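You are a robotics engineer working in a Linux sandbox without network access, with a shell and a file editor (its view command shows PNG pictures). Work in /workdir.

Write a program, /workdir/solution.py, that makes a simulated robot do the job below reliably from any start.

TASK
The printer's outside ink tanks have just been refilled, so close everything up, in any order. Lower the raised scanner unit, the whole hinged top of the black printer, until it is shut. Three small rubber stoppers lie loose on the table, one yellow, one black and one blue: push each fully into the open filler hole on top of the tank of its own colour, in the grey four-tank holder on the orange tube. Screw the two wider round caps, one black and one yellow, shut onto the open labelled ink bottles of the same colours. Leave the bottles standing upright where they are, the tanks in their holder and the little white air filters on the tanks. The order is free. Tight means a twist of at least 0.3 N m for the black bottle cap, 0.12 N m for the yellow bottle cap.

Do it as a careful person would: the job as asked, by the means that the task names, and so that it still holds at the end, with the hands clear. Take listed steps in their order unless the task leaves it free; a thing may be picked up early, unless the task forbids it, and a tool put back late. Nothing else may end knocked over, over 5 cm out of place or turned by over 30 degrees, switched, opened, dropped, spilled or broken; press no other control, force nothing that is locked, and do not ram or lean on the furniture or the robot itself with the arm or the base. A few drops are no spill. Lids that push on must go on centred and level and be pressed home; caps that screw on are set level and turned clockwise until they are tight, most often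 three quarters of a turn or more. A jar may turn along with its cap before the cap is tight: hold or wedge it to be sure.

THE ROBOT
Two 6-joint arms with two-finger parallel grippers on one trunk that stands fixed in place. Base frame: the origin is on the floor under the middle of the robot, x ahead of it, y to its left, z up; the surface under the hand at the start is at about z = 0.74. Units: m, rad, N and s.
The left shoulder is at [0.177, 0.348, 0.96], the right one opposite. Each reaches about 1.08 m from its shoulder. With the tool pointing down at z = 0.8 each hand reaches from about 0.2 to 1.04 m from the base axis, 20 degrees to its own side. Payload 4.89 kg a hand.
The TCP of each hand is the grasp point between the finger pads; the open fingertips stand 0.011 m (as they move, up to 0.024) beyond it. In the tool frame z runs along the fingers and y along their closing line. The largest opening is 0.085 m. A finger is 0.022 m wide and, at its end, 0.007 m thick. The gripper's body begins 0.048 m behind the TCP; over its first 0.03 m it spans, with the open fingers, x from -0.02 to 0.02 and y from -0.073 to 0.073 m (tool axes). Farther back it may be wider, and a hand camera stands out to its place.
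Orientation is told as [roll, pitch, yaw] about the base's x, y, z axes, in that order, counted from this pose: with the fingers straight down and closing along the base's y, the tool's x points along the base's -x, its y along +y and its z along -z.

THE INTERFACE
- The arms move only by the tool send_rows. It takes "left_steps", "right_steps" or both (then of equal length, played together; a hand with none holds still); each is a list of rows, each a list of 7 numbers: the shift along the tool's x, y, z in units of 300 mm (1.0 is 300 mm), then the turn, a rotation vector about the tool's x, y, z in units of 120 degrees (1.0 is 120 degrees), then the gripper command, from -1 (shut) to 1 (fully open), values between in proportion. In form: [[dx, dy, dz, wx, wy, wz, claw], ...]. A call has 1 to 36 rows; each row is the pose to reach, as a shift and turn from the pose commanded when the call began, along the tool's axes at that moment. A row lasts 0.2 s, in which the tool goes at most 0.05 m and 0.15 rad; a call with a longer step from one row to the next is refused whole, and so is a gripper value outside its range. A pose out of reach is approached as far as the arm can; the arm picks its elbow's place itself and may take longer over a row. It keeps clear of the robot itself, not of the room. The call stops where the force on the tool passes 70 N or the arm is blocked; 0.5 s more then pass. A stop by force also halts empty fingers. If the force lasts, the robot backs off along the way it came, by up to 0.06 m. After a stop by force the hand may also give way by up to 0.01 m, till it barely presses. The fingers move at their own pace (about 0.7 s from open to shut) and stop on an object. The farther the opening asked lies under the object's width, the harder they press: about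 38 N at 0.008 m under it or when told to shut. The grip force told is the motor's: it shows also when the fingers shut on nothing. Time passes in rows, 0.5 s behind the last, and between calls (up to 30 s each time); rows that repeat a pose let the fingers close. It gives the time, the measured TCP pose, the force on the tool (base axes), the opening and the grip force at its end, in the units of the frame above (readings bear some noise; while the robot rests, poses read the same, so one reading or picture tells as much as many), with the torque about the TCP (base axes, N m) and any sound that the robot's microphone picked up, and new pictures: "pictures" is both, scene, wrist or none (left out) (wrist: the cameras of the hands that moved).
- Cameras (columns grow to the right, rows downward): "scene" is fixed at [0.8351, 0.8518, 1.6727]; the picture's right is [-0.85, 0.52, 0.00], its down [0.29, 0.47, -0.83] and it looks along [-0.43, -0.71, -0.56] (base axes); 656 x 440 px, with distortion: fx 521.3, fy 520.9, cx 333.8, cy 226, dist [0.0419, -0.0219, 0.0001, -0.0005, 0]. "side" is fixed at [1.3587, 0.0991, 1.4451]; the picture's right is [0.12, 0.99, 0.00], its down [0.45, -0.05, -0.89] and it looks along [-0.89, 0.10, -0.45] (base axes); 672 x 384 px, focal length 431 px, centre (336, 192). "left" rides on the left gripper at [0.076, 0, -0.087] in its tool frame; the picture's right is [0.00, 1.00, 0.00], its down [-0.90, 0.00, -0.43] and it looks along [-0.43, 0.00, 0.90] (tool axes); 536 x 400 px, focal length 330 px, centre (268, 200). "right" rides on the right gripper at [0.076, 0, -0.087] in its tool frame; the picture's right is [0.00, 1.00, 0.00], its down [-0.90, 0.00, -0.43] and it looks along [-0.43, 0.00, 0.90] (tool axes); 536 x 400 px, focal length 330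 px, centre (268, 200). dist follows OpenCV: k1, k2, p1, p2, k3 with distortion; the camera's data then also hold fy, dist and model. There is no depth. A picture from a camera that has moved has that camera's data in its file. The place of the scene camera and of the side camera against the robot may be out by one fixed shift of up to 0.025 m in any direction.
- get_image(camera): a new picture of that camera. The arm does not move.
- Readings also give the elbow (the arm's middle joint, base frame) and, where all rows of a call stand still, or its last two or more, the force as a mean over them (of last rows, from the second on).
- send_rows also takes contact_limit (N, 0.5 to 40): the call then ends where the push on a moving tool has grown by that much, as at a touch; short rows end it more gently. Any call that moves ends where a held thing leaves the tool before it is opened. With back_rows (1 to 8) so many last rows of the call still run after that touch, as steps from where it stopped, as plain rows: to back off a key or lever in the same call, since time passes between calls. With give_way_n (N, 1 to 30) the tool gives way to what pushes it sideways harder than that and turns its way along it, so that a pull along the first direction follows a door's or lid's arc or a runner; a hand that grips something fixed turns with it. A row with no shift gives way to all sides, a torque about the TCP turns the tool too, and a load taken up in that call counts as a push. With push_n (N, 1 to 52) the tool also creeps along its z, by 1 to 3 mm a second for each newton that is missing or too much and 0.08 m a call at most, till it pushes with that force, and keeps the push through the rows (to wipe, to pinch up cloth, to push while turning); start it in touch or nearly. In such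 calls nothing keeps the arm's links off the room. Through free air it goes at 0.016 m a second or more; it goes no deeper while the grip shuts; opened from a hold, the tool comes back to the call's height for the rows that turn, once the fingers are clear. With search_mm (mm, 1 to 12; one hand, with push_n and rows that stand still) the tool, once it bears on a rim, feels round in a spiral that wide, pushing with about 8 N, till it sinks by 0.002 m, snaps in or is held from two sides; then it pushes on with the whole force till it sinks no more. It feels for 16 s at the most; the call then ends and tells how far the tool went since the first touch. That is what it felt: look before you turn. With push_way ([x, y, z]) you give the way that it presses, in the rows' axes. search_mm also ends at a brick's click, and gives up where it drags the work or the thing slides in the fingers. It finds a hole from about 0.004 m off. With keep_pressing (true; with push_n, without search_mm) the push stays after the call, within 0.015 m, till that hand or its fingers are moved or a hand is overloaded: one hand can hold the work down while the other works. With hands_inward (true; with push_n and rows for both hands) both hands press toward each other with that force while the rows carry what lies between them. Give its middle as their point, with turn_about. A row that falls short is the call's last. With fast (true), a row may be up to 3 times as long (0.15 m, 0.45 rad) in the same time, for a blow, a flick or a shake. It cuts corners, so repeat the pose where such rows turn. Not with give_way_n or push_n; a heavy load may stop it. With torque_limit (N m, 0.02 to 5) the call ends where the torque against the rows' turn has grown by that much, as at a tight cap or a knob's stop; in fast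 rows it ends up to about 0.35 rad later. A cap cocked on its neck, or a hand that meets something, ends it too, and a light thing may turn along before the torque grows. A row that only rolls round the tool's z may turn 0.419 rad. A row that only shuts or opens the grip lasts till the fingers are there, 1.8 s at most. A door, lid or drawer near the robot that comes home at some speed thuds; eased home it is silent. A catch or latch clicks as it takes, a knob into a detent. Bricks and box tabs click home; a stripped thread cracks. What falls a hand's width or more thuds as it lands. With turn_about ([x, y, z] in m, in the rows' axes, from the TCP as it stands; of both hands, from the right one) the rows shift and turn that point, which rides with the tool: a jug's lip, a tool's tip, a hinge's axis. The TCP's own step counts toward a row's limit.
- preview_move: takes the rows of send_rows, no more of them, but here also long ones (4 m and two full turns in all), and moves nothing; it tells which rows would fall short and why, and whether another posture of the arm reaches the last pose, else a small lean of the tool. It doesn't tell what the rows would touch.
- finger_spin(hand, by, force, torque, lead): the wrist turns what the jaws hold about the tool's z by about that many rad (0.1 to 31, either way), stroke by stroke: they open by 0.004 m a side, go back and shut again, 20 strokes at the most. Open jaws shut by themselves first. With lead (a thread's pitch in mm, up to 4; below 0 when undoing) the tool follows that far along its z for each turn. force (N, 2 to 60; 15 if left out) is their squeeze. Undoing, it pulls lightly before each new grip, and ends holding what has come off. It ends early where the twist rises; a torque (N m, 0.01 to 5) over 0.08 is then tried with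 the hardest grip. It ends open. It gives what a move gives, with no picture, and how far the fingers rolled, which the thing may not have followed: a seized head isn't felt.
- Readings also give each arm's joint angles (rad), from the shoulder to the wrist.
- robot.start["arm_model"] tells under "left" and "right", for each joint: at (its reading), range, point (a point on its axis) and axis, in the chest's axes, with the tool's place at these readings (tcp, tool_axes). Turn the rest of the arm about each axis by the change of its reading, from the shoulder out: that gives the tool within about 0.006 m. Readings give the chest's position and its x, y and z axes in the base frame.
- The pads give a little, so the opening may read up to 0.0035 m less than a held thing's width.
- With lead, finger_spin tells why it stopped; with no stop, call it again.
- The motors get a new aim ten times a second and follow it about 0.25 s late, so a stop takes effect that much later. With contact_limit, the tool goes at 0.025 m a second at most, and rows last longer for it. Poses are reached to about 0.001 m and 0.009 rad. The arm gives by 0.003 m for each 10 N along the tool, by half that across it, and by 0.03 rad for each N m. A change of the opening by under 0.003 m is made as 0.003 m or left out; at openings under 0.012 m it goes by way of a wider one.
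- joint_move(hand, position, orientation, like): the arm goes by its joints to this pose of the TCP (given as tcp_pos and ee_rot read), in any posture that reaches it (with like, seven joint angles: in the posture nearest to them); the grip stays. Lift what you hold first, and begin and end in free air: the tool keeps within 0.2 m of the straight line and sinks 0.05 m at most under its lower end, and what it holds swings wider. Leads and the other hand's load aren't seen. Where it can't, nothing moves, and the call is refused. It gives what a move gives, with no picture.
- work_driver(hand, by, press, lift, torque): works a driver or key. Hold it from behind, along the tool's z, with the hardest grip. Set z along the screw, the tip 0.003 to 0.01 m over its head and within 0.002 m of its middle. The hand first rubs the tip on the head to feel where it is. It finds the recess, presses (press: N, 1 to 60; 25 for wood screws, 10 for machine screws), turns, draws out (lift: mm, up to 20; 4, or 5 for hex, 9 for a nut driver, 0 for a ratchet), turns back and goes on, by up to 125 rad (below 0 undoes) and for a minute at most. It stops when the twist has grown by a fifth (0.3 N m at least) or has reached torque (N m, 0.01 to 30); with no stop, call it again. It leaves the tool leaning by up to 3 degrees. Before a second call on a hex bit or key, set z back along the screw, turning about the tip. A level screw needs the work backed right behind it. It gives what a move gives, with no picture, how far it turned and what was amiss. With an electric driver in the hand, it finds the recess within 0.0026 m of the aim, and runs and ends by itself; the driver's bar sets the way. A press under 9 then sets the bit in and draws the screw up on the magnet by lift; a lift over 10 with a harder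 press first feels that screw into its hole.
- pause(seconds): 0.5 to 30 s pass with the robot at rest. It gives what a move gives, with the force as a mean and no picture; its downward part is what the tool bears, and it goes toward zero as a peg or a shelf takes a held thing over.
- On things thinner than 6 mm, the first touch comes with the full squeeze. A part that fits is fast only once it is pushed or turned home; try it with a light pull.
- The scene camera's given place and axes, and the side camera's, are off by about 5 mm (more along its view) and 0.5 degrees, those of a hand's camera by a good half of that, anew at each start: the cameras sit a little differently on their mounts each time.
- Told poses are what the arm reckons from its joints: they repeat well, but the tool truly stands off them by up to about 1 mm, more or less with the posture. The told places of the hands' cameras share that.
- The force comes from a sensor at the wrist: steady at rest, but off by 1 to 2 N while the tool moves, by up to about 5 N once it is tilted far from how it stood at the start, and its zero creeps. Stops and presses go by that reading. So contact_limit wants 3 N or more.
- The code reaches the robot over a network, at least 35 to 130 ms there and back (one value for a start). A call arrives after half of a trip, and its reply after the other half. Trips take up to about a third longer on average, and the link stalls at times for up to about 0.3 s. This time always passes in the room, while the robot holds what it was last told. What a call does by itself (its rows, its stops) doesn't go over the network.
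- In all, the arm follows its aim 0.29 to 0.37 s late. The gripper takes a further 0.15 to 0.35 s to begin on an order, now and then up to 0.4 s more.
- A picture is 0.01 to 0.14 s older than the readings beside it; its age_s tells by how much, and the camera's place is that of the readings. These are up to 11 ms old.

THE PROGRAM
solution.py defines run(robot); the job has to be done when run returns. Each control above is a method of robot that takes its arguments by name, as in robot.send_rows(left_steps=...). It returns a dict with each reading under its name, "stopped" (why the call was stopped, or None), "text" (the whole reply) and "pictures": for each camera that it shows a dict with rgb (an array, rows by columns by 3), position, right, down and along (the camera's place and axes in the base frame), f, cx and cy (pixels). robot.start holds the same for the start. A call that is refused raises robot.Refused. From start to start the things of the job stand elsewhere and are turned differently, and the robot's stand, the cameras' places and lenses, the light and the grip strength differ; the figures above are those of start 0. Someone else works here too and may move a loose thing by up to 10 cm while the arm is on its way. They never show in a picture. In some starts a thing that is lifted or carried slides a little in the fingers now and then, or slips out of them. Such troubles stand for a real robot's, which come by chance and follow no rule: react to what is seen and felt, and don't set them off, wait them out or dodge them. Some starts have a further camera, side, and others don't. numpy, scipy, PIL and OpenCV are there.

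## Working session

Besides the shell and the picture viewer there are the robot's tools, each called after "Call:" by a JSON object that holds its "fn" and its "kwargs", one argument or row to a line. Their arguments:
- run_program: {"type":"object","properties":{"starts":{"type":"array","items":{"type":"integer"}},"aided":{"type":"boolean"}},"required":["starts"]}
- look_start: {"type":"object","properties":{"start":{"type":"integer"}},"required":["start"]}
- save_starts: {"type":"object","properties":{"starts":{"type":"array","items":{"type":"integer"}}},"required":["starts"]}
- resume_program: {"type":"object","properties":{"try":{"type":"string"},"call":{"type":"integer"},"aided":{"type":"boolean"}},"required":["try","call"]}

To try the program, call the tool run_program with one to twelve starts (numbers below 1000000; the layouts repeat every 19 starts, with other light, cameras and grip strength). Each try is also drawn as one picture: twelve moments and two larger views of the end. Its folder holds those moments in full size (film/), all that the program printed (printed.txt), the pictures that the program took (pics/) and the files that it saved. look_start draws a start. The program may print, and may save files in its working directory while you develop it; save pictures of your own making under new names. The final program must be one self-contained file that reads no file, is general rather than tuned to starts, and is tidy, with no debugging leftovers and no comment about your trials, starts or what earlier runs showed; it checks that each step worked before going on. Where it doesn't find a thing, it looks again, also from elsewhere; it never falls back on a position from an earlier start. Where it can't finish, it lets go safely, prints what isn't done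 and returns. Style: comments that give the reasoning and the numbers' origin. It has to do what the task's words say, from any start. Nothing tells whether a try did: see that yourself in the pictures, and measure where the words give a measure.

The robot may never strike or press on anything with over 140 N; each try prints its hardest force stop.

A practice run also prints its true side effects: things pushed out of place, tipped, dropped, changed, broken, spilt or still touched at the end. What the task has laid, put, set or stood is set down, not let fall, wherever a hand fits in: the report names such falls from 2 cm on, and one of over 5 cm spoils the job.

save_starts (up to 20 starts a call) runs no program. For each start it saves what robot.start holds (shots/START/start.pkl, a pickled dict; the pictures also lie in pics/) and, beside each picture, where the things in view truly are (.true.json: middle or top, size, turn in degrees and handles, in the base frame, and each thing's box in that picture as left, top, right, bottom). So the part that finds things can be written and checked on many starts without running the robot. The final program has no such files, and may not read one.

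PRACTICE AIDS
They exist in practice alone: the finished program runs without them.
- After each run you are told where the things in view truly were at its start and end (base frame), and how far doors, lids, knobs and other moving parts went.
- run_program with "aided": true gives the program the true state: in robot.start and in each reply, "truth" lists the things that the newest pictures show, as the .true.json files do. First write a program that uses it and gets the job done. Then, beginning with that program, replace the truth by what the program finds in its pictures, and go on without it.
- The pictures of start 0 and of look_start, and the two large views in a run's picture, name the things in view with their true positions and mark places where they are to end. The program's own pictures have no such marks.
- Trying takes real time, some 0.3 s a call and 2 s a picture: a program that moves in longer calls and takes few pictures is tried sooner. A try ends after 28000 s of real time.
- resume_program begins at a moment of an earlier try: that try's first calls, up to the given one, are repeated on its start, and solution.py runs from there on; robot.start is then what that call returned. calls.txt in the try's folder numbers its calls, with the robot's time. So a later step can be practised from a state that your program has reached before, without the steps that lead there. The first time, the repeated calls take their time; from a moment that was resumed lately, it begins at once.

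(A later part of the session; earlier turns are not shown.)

View /workdir/v/a.png

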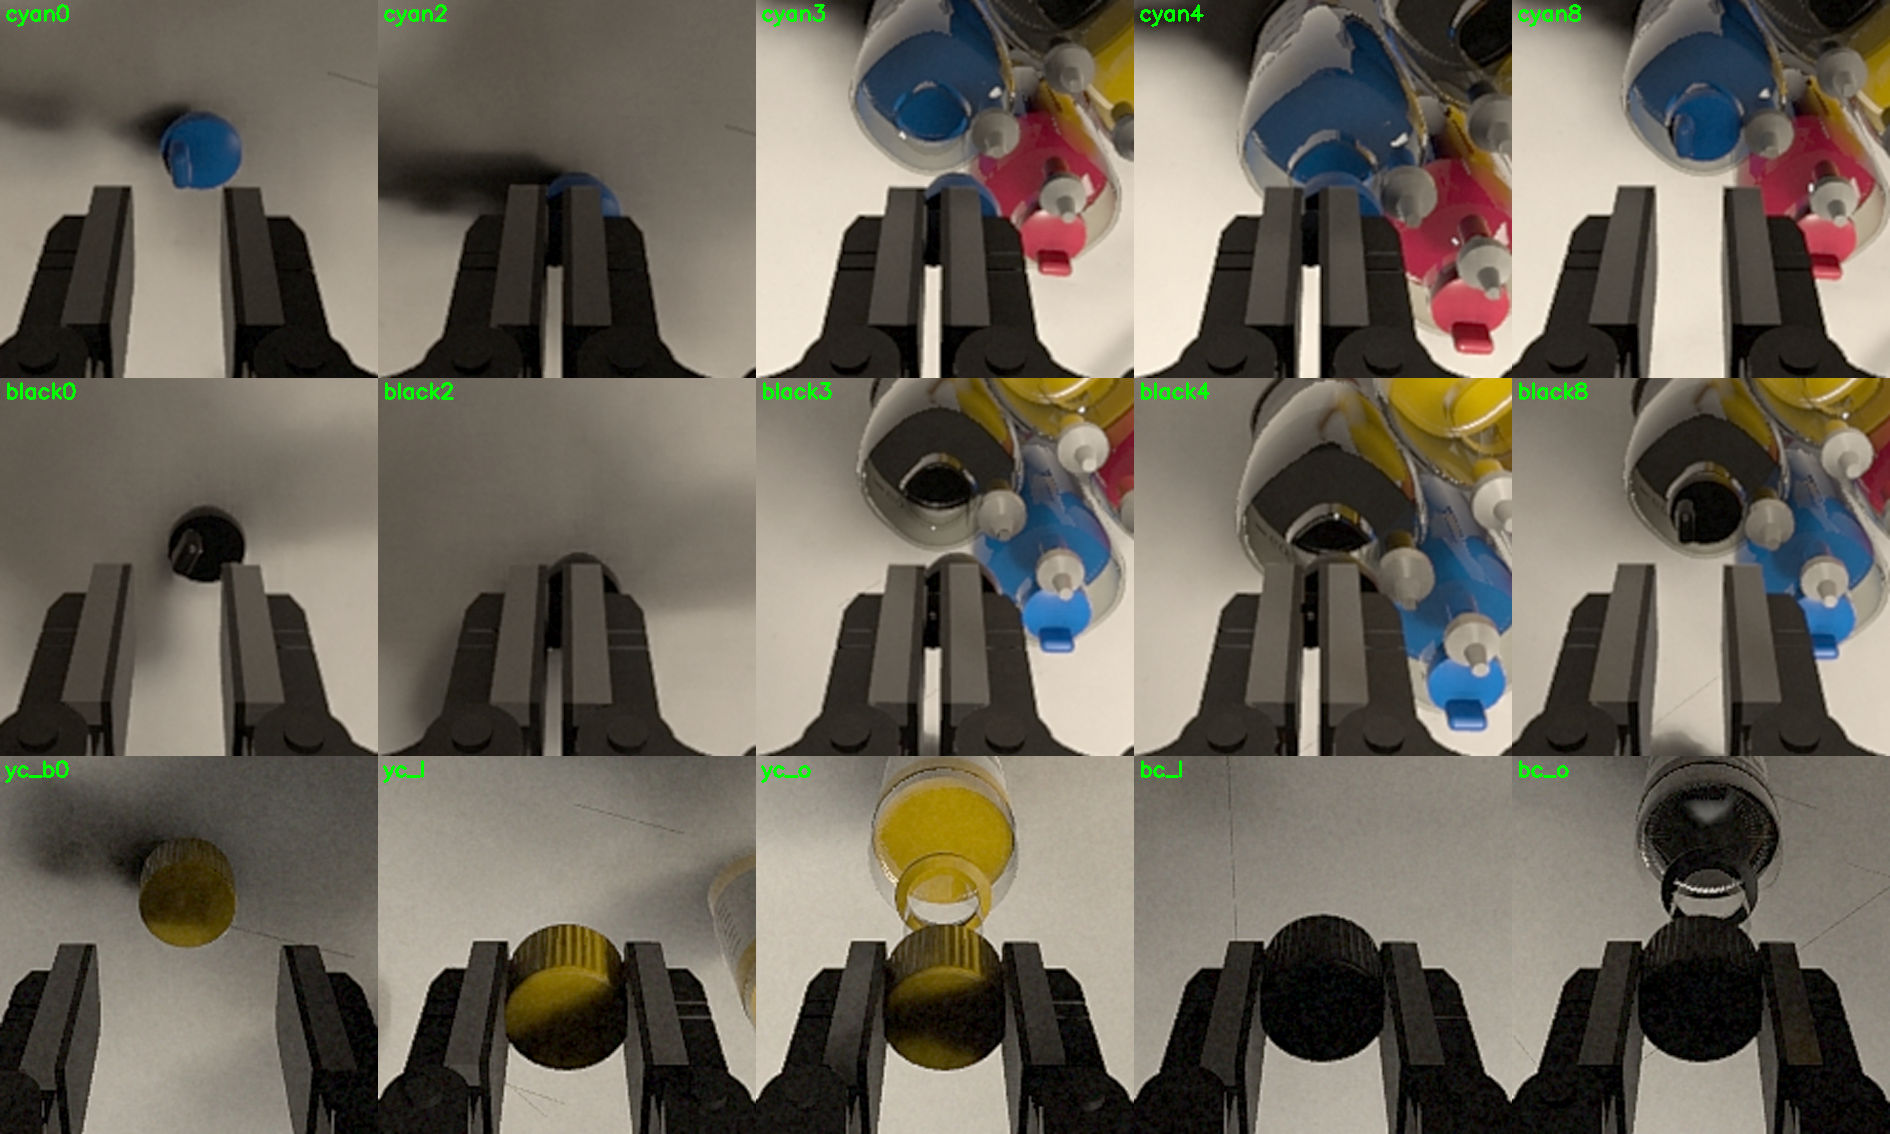

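```bash
cd /workdir; ls; ls src dev runs; cat src/10_body.py src/15_sizes.py src/20_arm.py
```

```text
dev
mont.py
pics
runs
shots
solution.py
src
start0
survey.py
v
dev:
a1.py
a2.py
a3.py
a4.py
a5.py
base.py
c2.py
c3.py
crop.py
e1.py
e2.py
e3.py
e4.py
e5.py
e6.py
e7.py
h.py
kin.py
lay.py
mounts.pkl
p1.py
p2.py
rect.py
sheet.py
v1.py
v2.py
v3.py
v4.py
vis.py

runs:
002_start0
003_start0
004_start0
005_start0
006_start0
007_start0
008_start0
009_start0
010_start1
010_start12
010_start13
010_start16
010_start17
010_start18
010_start4
010_start6
010_start8
010_start9
011_start0
012_start0
013_start3
013_start5
014_start5
015_start5

src:
10_body.py
15_sizes.py
20_arm.py
30_desk.py
40_view.py
50_find.py
import cv2
import numpy as np
from scipy import ndimage
from scipy.optimize import least_squares, minimize
from scipy.spatial.transform import Rotation

HANDS = ('left', 'right')
UP = np.array([0.0, 0.0, 1.0])
DOWN = np.diag([-1.0, 1.0, -1.0])   # the tool's axes (columns) at roll = pitch = yaw = 0


def turn(vector):
    """Rotation matrix (or matrices) of a rotation vector."""
    return Rotation.from_rotvec(vector).as_matrix()


def turn_of(matrix):
    """Rotation vector of a rotation matrix (or of several)."""
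    return Rotation.from_matrix(matrix).as_rotvec()


def heading(angle):
    """The level unit vector at this angle from the base's x."""
    return np.array([np.cos(angle), np.sin(angle), 0.0])


def tool_axes(yaw, lean=0.0):
    """Fingers down, closing along a level line; a positive lean swings the fingertips
    about that line toward heading(yaw), which takes the camera under the gripper."""
    return turn(yaw * UP) @ turn([0.0, -lean, 0.0]) @ DOWN


def at(place, z):
    """The point at height z over a place on the table."""
    return np.array([place[0], place[1], z])


def gripper_balls(opening):
    """The gripper as balls (x, y, z, radius) in the tool frame."""
    half = opening / 2
    tip = 0.024 - 0.013 * np.clip((opening - 0.034) / 0.051, 0, 1) ** 1.3
    balls = []
    for side in (-1, 1):
        for x in (-0.007, 0.007):
            balls += [(x, side * (half + 0.004), tip - back, 0.004) for back in (0.004, 0.011)]
            balls += [(x * 0.7, side * (half + 0.0065), tip - back, 0.0065) for back in (0.02, 0.03, 0.04)]
        for x in (-0.009, 0.009):
            for k in np.linspace(0, 1, 5):
                balls.append((x, side * ((half + 0.016) * (1 - k) + 0.057 * k), (tip - 0.052) * (1 - k) - 0.075 * k, 0.012))
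        balls += [(0.0, side * 0.02, -0.07, 0.022), (-0.041, side * 0.009, -0.099, 0.017)]
        balls += [(x, side * 0.007, -0.099, 0.02) for x in (0.072, 0.088)]
    balls += [(0.0, 0.0, -0.07, 0.022), (0.05, 0.0, -0.11, 0.02)]
    balls += [(0.0, 0.0, z, 0.039) for z in (-0.11, -0.13, -0.15)]
    return np.array(balls)


class Chain:
    """One arm's kinematics, from robot.start["arm_model"]; every method takes many postures at once."""
    USED = [0, 1, 3, 4, 5, 6]   # the third of the seven readings is no joint on this arm

    def __init__(self, start, hand):
        model = start['arm_model'][hand]
        chest, axes = np.array(start['chest position']), np.array(start['chest axes'])
        self.zero = np.array(model['at'])[self.USED]
        self.limits = np.array(model['range'])[self.USED]
        self.points = chest + np.array(model['point'])[self.USED] @ axes
        self.axes = np.array(model['axis'])[self.USED] @ axes
        self.axes /= np.linalg.norm(self.axes, axis=1, keepdims=True)
        self.tcp = chest + np.array(model['tcp']) @ axes
        self.tool = Rotation.from_matrix((np.array(model['tool_axes']) @ axes).T).as_matrix()

    def forward(self, q):
        """TCP, tool axes, joint points and joint axes."""
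        q = np.atleast_2d(q)
        rot, shift = np.tile(np.eye(3), (len(q), 1, 1)), np.zeros((len(q), 3))
        points, axes = [], []
        for i in range(6):
            points.append(rot @ self.points[i] + shift)
            axes.append(rot @ self.axes[i])
            rot = rot @ turn(np.outer(q[:, i] - self.zero[i], self.axes[i]))
            shift = points[-1] - rot @ self.points[i]
        return rot @ self.tcp + shift, rot @ self.tool, np.stack(points, 1), np.stack(axes, 1)

    def inverse(self, places, tools):
        """Joint angles for these poses with the elbow up and the wrist unflipped, as the arm starts,
        and for each the room that is left to the nearest limit (rad, below 0: out of reach)."""
        places, tools = np.reshape(places, (-1, 3)), np.reshape(tools, (-1, 3, 3))
        n = max(len(places), len(tools))
        places, tools = np.broadcast_to(places, (n, 3)), np.broadcast_to(tools, (n, 3, 3))
        # Newton's method, begun with the arm half stretched toward the place and the tool's roll about right.
        q = np.tile([0.0, 0.1, 1.7, 1.8, np.pi / 2, 0.0], (n, 1))
        way = places - self.points[0]
        q[:, 0] = np.arctan2(way[:, 1], way[:, 0]) * self.axes[0, 2]
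        _, rot, _, axes = self.forward(q)
        q[:, 5] = np.sum(turn_of(tools @ rot.transpose(0, 2, 1)) * axes[:, 5], 1)
        for _ in range(40):
            tcp, rot, points, axes = self.forward(q)
            miss = np.c_[places - tcp, 0.3 * turn_of(tools @ rot.transpose(0, 2, 1))]
            if np.abs(miss).max() < 1e-4:
                break
            jac = np.concatenate([np.cross(axes, tcp[:, None] - points), 0.3 * axes], 2)
            step = np.linalg.solve(jac @ jac.transpose(0, 2, 1) + 1e-4 * np.eye(6), jac @ miss[..., None])[..., 0]
            q += step * np.minimum(1, 0.4 / (np.abs(step).max(1, keepdims=True) + 1e-9))
        q[:, 5] = (q[:, 5] + np.pi) % (2 * np.pi) - np.pi
        room = np.minimum(q - self.limits[:, 0], self.limits[:, 1] - q).min(1)
        # A straight elbow or wrist is a limit too: the arm cannot follow rows there.
        room = np.minimum(room, np.minimum(q[:, 2] - 0.25, np.minimum(q[:, 4], np.pi - q[:, 4]) - 0.25))
        return q, np.where(np.abs(miss).max(1) < 1e-3, room, -1.0)

    def balls(self, q, opening):
        """The arm and its gripper as balls: middles (postures, balls, 3) and radii."""
        tcp, rot, p, _ = self.forward(q)
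        side = p[:, 1] - p[:, 0]
        elbow = p[:, 2] + 0.95 * side
        tubes = [(p[:, 1], elbow, 0.06, 8), (elbow, p[:, 2], 0.06, 3), (p[:, 2], p[:, 3], 0.045, 10),
                 (p[:, 3] - 0.15 * side, p[:, 4], 0.045, 4), (1.2 * p[:, 4] - 0.2 * p[:, 5], p[:, 5], 0.045, 4),
                 (p[:, 5] - 0.02 * rot[:, :, 2], tcp - 0.17 * rot[:, :, 2], 0.045, 4)]
        middles = [a + (b - a) * k for a, b, _, n in tubes for k in np.linspace(0, 1, n)]
        radii = [r for _, _, r, n in tubes for _ in range(n)]
        hand = gripper_balls(opening)
        hand_middles = tcp[:, None] + hand[:, :3] @ rot.transpose(0, 2, 1)
        return np.concatenate([np.stack(middles, 1), hand_middles], 1), np.r_[radii, hand[:, 3]]


def gap_to_posts(middles, radii, posts):
    """Least gap of each posture's balls to upright cylinders (x, y, radius, top)."""
    gap = np.full(len(middles), np.inf)
    for x, y, radius, top in posts:
        out = np.hypot(middles[..., 0] - x, middles[..., 1] - y) - radius
        over = middles[..., 2] - top
        away = np.hypot(np.maximum(out, 0), np.maximum(over, 0)) + np.minimum(np.maximum(out, over), 0)
        gap = np.minimum(gap, (away - radii).min(1))
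    return gap


def gap_between(middles, radii, others, other_radii):
    """Least gap of each posture's balls to one set of other balls."""
    square = (middles ** 2).sum(2)[..., None] + (others ** 2).sum(1) - 2 * middles @ others.T
    return (np.sqrt(np.maximum(square, 0)) - radii[:, None] - other_radii).min((1, 2))


CAP_GRIP = 0.0265
CAP_RISE = 0.110
CAP_OPEN = 0.036
BOTTLE_GRIP = 0.062
BOTTLE_OPEN = 0.07
STROKE = 1.7
TAB_OFFSET = 0.0045
TANK_INK = 0.045
TANK_SPACING = 0.0445
BOTTLE_INK = 0.07


class Trouble(Exception):
    """A step did not work; the text says what was seen or felt."""


class Arm:
    """One arm: its readings, its commanded pose, and moves given in the base frame."""
    ROW_SHIFT, ROW_TURN = 0.045, 0.135   # a tenth under what a row may do

    def __init__(self, robot, hand, readings):
        self.robot, self.hand, self.readings = robot, hand, readings
        self.chain = Chain(robot.start, hand)
        self.aim_place, self.aim_tool = self.place, self.tool
        self.aim_opening = self.opening

    def read(self, name):
        return np.array(self.readings[f'{self.hand}_{name}'], float)

    place = property(lambda self: self.read('tcp_pos'))
    tool = property(lambda self: Rotation.from_euler('xyz', self.read('ee_rot')).as_matrix() @ DOWN)
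    force = property(lambda self: self.read('wrist_force'))
    torque = property(lambda self: self.read('wrist_torque'))
    opening = property(lambda self: float(self.read('opening')))
    joints = property(lambda self: self.read('joint angles')[Chain.USED])

    def balls(self):
        middles, radii = self.chain.balls(self.joints, self.opening)
        return middles[0], radii

    def follow(self, poses, opening=None, **options):
        """Play these poses as rows. Returns why the arm stopped early, or None."""
        if opening is not None:
            self.aim_opening = opening
        claw = min(1.0, self.aim_opening / 0.085 * 2 - 1)
        for first in range(0, len(poses), 36):
            part = poses[first:first + 36]
            rows = [[*map(float, self.aim_tool.T @ (place - self.aim_place) / 0.3),
                     *map(float, turn_of(self.aim_tool.T @ tool) / np.radians(120)), float(claw)]
                    for place, tool in part]
            reply = self.robot.send_rows(**{f'{self.hand}_steps': rows}, **options)
            self.readings.update(reply)
            self.aim_place, self.aim_tool = part[-1]
            # After a stop or a push the robot counts on from where the tool is, not from the last row.
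            if reply['stopped'] or 'push_n' in options or np.linalg.norm(self.place - self.aim_place) > 0.012:
                self.aim_place, self.aim_tool = self.place, self.tool
            if reply['stopped']:
                return reply['stopped']
        return None

    def line(self, place, tool, shift=ROW_SHIFT, start=None):
        """Poses, a row apart, on the straight way from the commanded pose (or from start)."""
        place0, tool0 = start or (self.aim_place, self.aim_tool)
        swing = turn_of(tool @ tool0.T)
        count = int(max(np.linalg.norm(place - place0) / shift, np.linalg.norm(swing) / self.ROW_TURN)) + 1
        return [(place0 + (place - place0) * k, turn(swing * k) @ tool0) for k in np.arange(1, count + 1) / count]

    def move(self, place=None, tool=None, shift=ROW_SHIFT, rest=0, **options):
        """Go straight, then stand for `rest` rows, over which the force is read as a mean."""
        poses = self.line(self.aim_place if place is None else np.asarray(place, float),
                          self.aim_tool if tool is None else tool, shift)
        return self.follow(poses + poses[-1:] * rest, **options)

    def steer(self, place, **options):
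        """Move in free air by what is missing from the measured place, not from the commanded one."""
        self.aim_place = self.place
        return self.move(place, **options)

    def grip(self, opening):
        """Drive the fingers to this opening and return the one that they reach."""
        self.move(opening=opening)
        return self.opening

    def sweep(self, start, end):
        """Poses on a straight line whose turning is taken from the joints' own way between the two
        postures, so that the wrist turns the way round that its limits allow."""
        q = self.chain.inverse([start[0], end[0]], [start[1], end[1]])[0]
        fine = np.linspace(0, 1, 41)
        tools = self.chain.forward(q[0] + np.outer(fine, q[1] - q[0]))[1]
        rate = np.linalg.norm(turn_of(tools[1:] @ tools[:-1].transpose(0, 2, 1)), axis=1).max() * 40
        count = int(max(np.linalg.norm(end[0] - start[0]) / self.ROW_SHIFT, rate / self.ROW_TURN)) + 1
        steps = np.arange(1, count + 1) / count
        tools = self.chain.forward(q[0] + np.outer(steps, q[1] - q[0]))[1]
        poses = [(start[0] + (end[0] - start[0]) * k, tool) for k, tool in zip(steps, tools)]
        return poses[:-1] + [end]

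    def heard(self, sound):
        return any(sound in line for line in self.readings['text'].splitlines() if 'heard' in line)
```

```bash
cd /workdir; cat src/30_desk.py src/40_view.py src/50_find.py
```

```text
class Desk:
    """What has been found on the desk, and moves that keep clear of it."""

    def __init__(self, arms):
        self.arms = arms
        self.top = 0.74       # the table's height, until a touch has told it better
        self.places = {}      # name -> (x, y)
        self.back = np.inf    # beyond this x stand the tall things that are no part of the job

    def other(self, arm):
        return self.arms[1 - self.arms.index(arm)]

    def posts(self, without=()):
        """The things as upright cylinders (x, y, radius, top)."""
        shapes = {'bottle': [(0.022, 0.095), (0.014, 0.128)], 'tank': [(0.027, 0.099)],
                  'cap': [(0.013, 0.017)], 'stopper': [(0.010, 0.017)]}
        return [(*place, radius, self.top + height) for name, place in self.places.items() if name not in without
                for radius, height in shapes[name.split()[1]]]

    def gaps(self, arm, poses, opening, without=(), floor=True, other=None):
        """For each pose the least gap of arm and gripper to anything, or -1 if it is out of reach.
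        `other` stands in for the other arm's present balls."""
        q, room = arm.chain.inverse([pose[0] for pose in poses], [pose[1] for pose in poses])
        middles, radii = arm.chain.balls(q, opening)
        x, z = middles[..., 0], middles[..., 2]
        gaps = [gap_to_posts(middles, radii, self.posts(without)),
                gap_between(middles, radii, *(other or self.other(arm).balls())),
                (np.maximum(self.back - x, z - self.top - 0.5) - radii).min(1),
                (np.maximum(x - 0.17, z - 0.80) - radii).min(1)]   # the robot's own plate
        if floor:
            gaps.append((z - radii).min(1) - self.top)
        return np.where(room > 0.03, np.min(gaps, 0), -1.0)

    def travel(self, arm, place, tool, opening=None, without=()):
        """Go to a pose, directly or over the lowest height that clears everything."""
        start, end = (arm.aim_place, arm.aim_tool), (np.asarray(place, float), tool)
        width = max(arm.opening, opening or 0)
        ends = self.gaps(arm, [start, end], width, without)
        if ends[1] < 0:
            raise Trouble(f'the {arm.hand} hand cannot get to {np.round(place, 3)}')
        wanted = min(0.02, ends[1] - 0.001, max(ends[0], 0.0) - 0.001)
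        best = (-np.inf, None)
        for height in (None, 0.17, 0.24, 0.32, 0.42, 0.52):
            if height is None:
                poses = arm.sweep(start, end)
            else:
                rise, drop = [(at(p, max(p[2], self.top + height)), t) for p, t in (start, end)]
                poses = arm.line(*rise) + arm.sweep(rise, drop) + arm.line(*end, start=drop)
            halves = [((a[0] + b[0]) / 2, b[1]) for a, b in zip(poses, poses[1:])]
            gap = self.gaps(arm, poses + halves, width, without).min()
            if gap > best[0]:
                best = (gap, poses)
            if gap >= wanted:
                break
        if best[0] < min(wanted, 0.004):
            raise Trouble(f'the {arm.hand} hand has no free way to {np.round(place, 3)}')
        stopped = arm.follow(best[1], opening)
        if stopped or np.linalg.norm(arm.place - end[0]) > 0.015:
            raise Trouble(f'the {arm.hand} hand did not get to {np.round(place, 3)}: {stopped}')
        if np.linalg.norm(arm.place - end[0]) > 0.0015:
            arm.steer(end[0])

    def park(self, arm):
        """Take an arm high up to its own side, clear of all the work."""
        base = arm.chain.points[0]
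        self.travel(arm, [base[0] + 0.27, base[1] * 1.25, self.top + 0.45], tool_axes(0))

    def choose_grasp(self, arm, name, height, opening):
        """The yaw and lean for picking a thing up: upright and with the camera toward the robot
        unless a neighbour is in the way."""
        options = [(yaw, lean) for yaw in np.radians(np.arange(-120, 121, 15)) for lean in (0, -0.2, 0.2, -0.35, 0.35)]
        tools = [tool_axes(*option) for option in options]
        place = at(self.places[name], self.top + height)
        gaps = np.min([self.gaps(arm, [(place + rise * UP, tool) for tool in tools], opening, [name], floor=False)
                       for rise in (0, 0.03, 0.06, 0.10, 0.14)], 0)
        yaws, leans = np.array(options).T
        best = np.argmax(np.minimum(gaps, 0.012) - 0.0005 * np.abs(yaws) - 0.006 * (leans != 0) - 0.005 * np.abs(leans))
        if gaps[best] < 0.002:
            raise Trouble(f'there is no room for the fingers at the {name}')
        return options[best]

    def choose_hold(self, holder, name):
        """How one hand holds a bottle from the side while the other turns its cap from above:
        (score, the holder's tool axes, its TCP, the middle yaw of the other hand's strokes)."""
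        screwer, place = self.other(holder), self.places[name]
        over = at(place, self.top + CAP_GRIP + CAP_RISE)
        options = [(yaw, lean) for yaw in np.radians(np.arange(-110, 111, 10)) for lean in (1.02, 1.10)]
        tools = [tool_axes(*option) for option in options]
        # The TCP stays 6 mm short of the bottle's axis, which leaves the palm more room at the shoulder.
        poses = [(at(place, self.top + BOTTLE_GRIP) - 0.006 * tool[:, 2], tool) for tool in tools]
        away = (np.zeros((1, 3)), np.zeros(1))
        way = np.min([self.gaps(holder, [(p - back * heading(yaw) + rise * UP, t) for (p, t), (yaw, _) in zip(poses, options)],
                                BOTTLE_OPEN, [name], other=away)
                      for back, rise in ((0.025, 0.006), (0.05, 0.012), (0.05, 0.06), (0.05, 0.12))], 0)
        # The desk is known to be bare only on the robot's side of the bottle, so the arm is to stay there.
        q = holder.chain.inverse([p for p, _ in poses], tools)[0]
        middles, radii = holder.chain.balls(q, 0)
        beyond = np.where((radii > 0.04) & (middles[..., 2] < self.top + 0.35), middles[..., 0] + radii, 0).max(1) - place[0]
        best = (-np.inf,)
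        for middle in np.radians([0, -30, 30, -60, 60]):
            strokes = [(over, tool_axes(middle + k * STROKE / 2)) for k in np.linspace(-1, 1, 7)]
            own = self.gaps(screwer, strokes, CAP_OPEN, [name], other=away).min()
            middles, radii = screwer.chain.balls(screwer.chain.inverse(over, [t for _, t in strokes])[0], CAP_OPEN)
            swept = (middles.reshape(-1, 3), np.tile(radii, len(strokes)))
            gaps = np.minimum(np.minimum(way, own), self.gaps(holder, poses, 0.05, [name], other=swept))
            scores = gaps + 0.05 * np.minimum(way, 0.04) - 0.08 * np.maximum(beyond + 0.02, 0) - 0.001 * abs(middle)
            i = np.argmax(scores)
            if scores[i] > best[0]:
                best = (scores[i], gaps[i], tools[i], poses[i][0], middle)
        return best


class View:
    """A hand camera's picture, with the pose of the tool that it rode on."""

    def __init__(self, picture, place, tool, opening, mount):
        self.f, self.centre = picture['f'], np.array([picture['cx'], picture['cy']])
        self.place, self.tool, self.opening = place, tool, opening
        self.told = np.array(picture['position']), np.array([picture[k] for k in ('right', 'down', 'along')]).T
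        self.remount(mount)
        # The table is the pale grey that fills most of the picture: it sets the white balance.
        rgb = np.asarray(picture['rgb'], np.float32) + 1
        light = rgb.mean(2)
        pale = (np.ptp(rgb, axis=2) < 0.35 * light) & (light >= np.percentile(light, 50))
        grey = np.median(rgb[pale], 0) if pale.sum() > 500 else np.full(3, light.mean())
        self.rgb = (rgb / grey).astype(np.float32)
        self.tints = {}

    def remount(self, mount):
        """Apply the camera's mounting error: a shift and a small turn, both in the tool frame."""
        self.position = self.told[0] + self.tool @ mount[:3]
        self.axes = turn(self.tool @ mount[3:]) @ self.told[1]

    def project(self, points):
        local = (np.asarray(points) - self.position) @ self.axes
        return self.centre + self.f * local[..., :2] / np.maximum(local[..., 2:], 1e-3)

    def on_level(self, pixels, z):
        """Where the rays through these pixels meet the level plane at height z."""
        pixels = np.asarray(pixels, float)
        rays = np.concatenate([(pixels - self.centre) / self.f, np.ones_like(pixels[..., :1])], -1) @ self.axes.T
        return self.position + rays * ((z - self.position[2]) / rays[..., 2:])

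    def pixel_size(self, point):
        return float((point - self.position) @ self.axes[:, 2]) / self.f

    def sample(self, image, points, outside=0.0):
        """The image's values at a grid of points in the room."""
        pixels = self.project(points).astype(np.float32)
        return cv2.remap(image, pixels[..., 0], pixels[..., 1], cv2.INTER_LINEAR, borderValue=(outside,) * 3)

    def clear(self):
        """1 where the picture shows the room, 0 where the hand's own fingers may be."""
        mask = np.ones(self.rgb.shape[:2], np.float32)
        for *middle, radius in gripper_balls(self.opening):
            if middle[2] > -0.06:
                point = self.place + self.tool @ middle
                u, v = self.project(point)
                cv2.circle(mask, (int(u), int(v)), int((radius + 0.005) / self.pixel_size(point)), 0, -1)
        return mask

    def tint(self, colour):
        """How strongly each pixel has this colour: about 0 on the table, 0.5 to 1 on a thing."""
        if colour not in self.tints:
            light = cv2.GaussianBlur(self.rgb.mean(2), (0, 0), 1.5)
            # Closing wipes out everything narrower than a bottle and leaves the table's own shading.
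            width = int(np.clip(0.055 * self.f / max(self.position[2] - 0.8, 0.1), 31, 121)) | 1
            ground = cv2.blur(cv2.morphologyEx(light, cv2.MORPH_CLOSE, np.ones((width, width))), (9, 9))
            r, g, b = np.moveaxis(self.rgb / np.maximum(ground, 0.25)[..., None], 2, 0)
            total = 0.5 + (r + g + b) / 6
            most, least = np.maximum(np.maximum(r, g), b), np.minimum(np.minimum(r, g), b)
            self.tints = {'cyan': (b - r) / total,
                          'magenta': (r - g - np.maximum(g - b, 0)) / total,
                          'yellow': (np.minimum(r, g) - b - 0.5 * np.maximum(r - g, 0)) / total,
                          'black': 1 - most - 0.5 * (most - least),
                          'pale': ((light > 0.33) & (most - least < 0.35 * most)).astype(np.float32)}
        return self.tints[colour]


def level_grid(middle, half, step, z):
    """Points on a level plane round a middle; rows run along x, columns along y."""
    xs, ys = (m + np.arange(-round(h / step), round(h / step) + 1) * step for m, h in zip(middle, np.broadcast_to(half, 2)))
    return np.dstack([*np.meshgrid(xs, ys, indexing='ij'), np.full((len(xs), len(ys)), z)])


def circle(radius, z, count=24):
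    angles = np.arange(count) * 2 * np.pi / count
    return np.c_[radius * np.cos(angles), radius * np.sin(angles), np.full(count, z)]


# The loose things as convex parts, each a set of corners; the origin is under their middle, and a
# stopper's tab stands on its +x side.
SHAPES = {
    'stopper': [np.r_[circle(0.0070, 0), circle(0.0075, 0.006)], np.r_[circle(0.009, 0.006), circle(0.009, 0.0085)],
                np.array([(TAB_OFFSET + x, y, z) for x in (-0.0015, 0.0015) for y in (-0.004, 0.004) for z in (0.0085, 0.017)])],
    'cap': [np.r_[circle(0.012, 0), circle(0.012, 0.016)]],
}
COMPASS = circle(1, 0, 32)[:, :2]


def blobs(view, colour, top):
    """Outlines (pixels) of the small things of this colour that lie free on the table."""
    tint = cv2.GaussianBlur(view.tint(colour), (0, 0), 0.7)
    clear, light, found = view.clear(), view.rgb.mean(2), []
    # Shadows tint the table too, so several thresholds are tried.
    for level in ((0.35, 0.5, 0.65) if colour == 'black' else (0.17, 0.3, 0.45)):
        for contour in cv2.findContours((tint > level).astype(np.uint8), cv2.RETR_LIST, cv2.CHAIN_APPROX_NONE)[0]:
            if len(contour) < 12 or cv2.contourArea(contour, oriented=True) > 0:   # a speck or a hole
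                continue
            points = contour[:, 0].astype(float)
            middle = view.on_level(points.mean(0), top + 0.008)
            if middle[0] < 0 or view.pixel_size(middle) <= 0 or any(np.linalg.norm(middle - m) < 0.006 for m, _ in found):
                continue
            widths = np.ptp(view.on_level(points, top + 0.008)[:, :2] @ COMPASS.T, axis=0)
            if not (0.008 < widths.min() < 0.03 and widths.max() < 0.045):
                continue
            # Each point is then moved to where the tint falls fastest, which a shadow does not shift.
            points = ndimage.gaussian_filter1d(points, 1.5, axis=0, mode='wrap')
            along = np.roll(points, -1, 0) - np.roll(points, 1, 0)
            normals = along[:, ::-1] * [-1, 1] / (np.linalg.norm(along, axis=1, keepdims=True) + 1e-9)
            steps = np.arange(-4, 5.1, 0.25)
            across = (points[:, None] + normals[:, None] * steps[:, None]).astype(np.float32)
            profiles, seen, bright = (cv2.remap(image, across[..., 0], across[..., 1], cv2.INTER_CUBIC) for image in (tint, clear, light))
            fall = np.maximum(profiles[:, :-6] - profiles[:, 6:], 1e-3) ** 4
            points += normals * ((fall * steps[3:-3]).sum(1) / fall.sum(1))[:, None]
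            on_table = (profiles[:, -1] < 0.5 * np.median(profiles[:, 4])) & (bright[:, -1] > 0.3) & (seen[:, -1] > 0.5)
            if on_table.mean() > 0.75:
                found.append((middle, points))
    return [points for _, points in found]


def outline_misses(view, outline, shape, place, rotation):
    """How far (m) each point of an outline lies outside the silhouette of a shape in this pose."""
    reach = outline @ COMPASS.T
    misses = [(reach - (view.project(place + part @ rotation.T) @ COMPASS.T).max(0)).max(1) for part in shape]
    return np.min(misses, 0) * view.pixel_size(place)


def loose_things(views, colour, top):
    """The stoppers and caps of a colour in these views: (kind, place, number of views that show it)."""
    sightings = []
    for view in views:
        for outline in blobs(view, colour, top):
            flat = view.on_level(outline, top + 0.008)[:, :2]
            widths = np.ptp(flat @ COMPASS.T, axis=0)
            sightings.append(((flat.min(0) + flat.max(0)) / 2, widths.min(), widths.max()))
    things = []
    while sightings:
        group = [s for s in sightings if np.linalg.norm(s[0] - sightings[0][0]) < 0.014]
        sightings = [s for s in sightings if np.linalg.norm(s[0] - sightings[0][0]) >= 0.014]
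        narrow, wide = np.median([s[1:] for s in group], axis=0)
        things.append((narrow, wide, np.mean([s[0] for s in group], 0), len(group)))
    return things


def ring_means(view, colour, grid, outer, inner=-1):
    """For each grid point the mean tint between two radii round it; nan where the view hides most of that."""
    step = grid[1, 0, 0] - grid[0, 0, 0]
    span = np.arange(-int(outer / step), int(outer / step) + 1) * step
    radii = np.hypot(*np.meshgrid(span, span))
    kernel = ((radii <= outer) & (radii > inner)).astype(np.float32)
    seen = view.sample(view.clear(), grid)
    total, share = (cv2.filter2D(image, -1, kernel / kernel.sum())
                    for image in (seen * view.sample(np.clip(view.tint(colour), 0, 1), grid), seen))
    return np.where(share > 0.7, total / np.maximum(share, 0.1), np.nan)


def over_views(maps):
    """The mean of maps that have gaps, with half a vote for 0, so that one view alone counts for less."""
    return np.nansum(maps, 0) / (np.isfinite(maps).sum(0) + 0.5)


TANK_CORNERS = {'black': (-1, -1), 'yellow': (-1, 1), 'cyan': (1, -1), 'magenta': (1, 1)}


def find_tanks(views, top):
    """The middle and the turn of the holder: where all four inks stand in their square."""
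    grid = level_grid((0.55, 0), (0.35, 0.7), 0.002, top + TANK_INK)
    maps = {colour: over_views([ring_means(view, colour, grid, 0.012) for view in views]) for colour in TANK_CORNERS}
    best = (0, None, 0)
    for angle in np.radians(np.arange(0, 360, 6)):
        product = 1
        for colour, corner in TANK_CORNERS.items():
            shift = turn(angle * UP)[:2, :2] @ corner * TANK_SPACING / 2 / 0.002
            product = product * cv2.warpAffine(maps[colour], np.c_[np.eye(2), -shift[::-1]], grid.shape[1::-1])
        i = np.unravel_index(product.argmax(), product.shape)
        if product[i] > best[0]:
            best = (product[i], grid[i][:2], angle)
    return best[0] ** 0.25, best[1], best[2]


def bottle_places(views, colour, top):
    """Likely places of a bottle, best first: a round ink surface with the pale table all around it."""
    grid = level_grid((0.5, 0), (0.35, 0.7), 0.002, top + BOTTLE_INK)
    ink = over_views([np.minimum(ring_means(view, colour, grid, 0.017), 0.75) for view in views])
    around = over_views([ring_means(view, 'pale', grid, 0.055, 0.03) for view in views])
    score = ink * np.clip(around / 0.55, 0, 1) ** 2
    peaks = np.argwhere((score == ndimage.maximum_filter(score, 21)) & (score > 0.2))
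    return sorted(((score[i, j], grid[i, j, :2]) for i, j in peaks), key=lambda peak: -peak[0])


def edge_votes(view, image, grid, radius, squareness=2.0, signed=True):
    """For each grid point, how well a level outline round it lies on an edge of the image. The outline
    is a circle or, with a squareness over 2, a rounded square. Signed: the inside must be the higher."""
    normals = circle(1, 0, 40)
    rim = normals / (np.abs(normals) ** squareness).sum(1, keepdims=True) ** (1 / squareness) * abs(radius)
    normals = np.sign(rim) * np.abs(rim) ** (squareness - 1)
    normals *= np.sign(radius) * 1.2 * view.pixel_size(grid[0, 0]) / np.linalg.norm(normals, axis=1, keepdims=True)
    points = grid.reshape(-1, 1, 3) + rim
    step = view.sample(image, points - normals) - view.sample(image, points + normals)
    if not signed:
        step = np.linalg.norm(step, axis=2)
    return (np.tanh(step / 0.2) * view.sample(view.clear(), points)).mean(1).reshape(grid.shape[:2])
```

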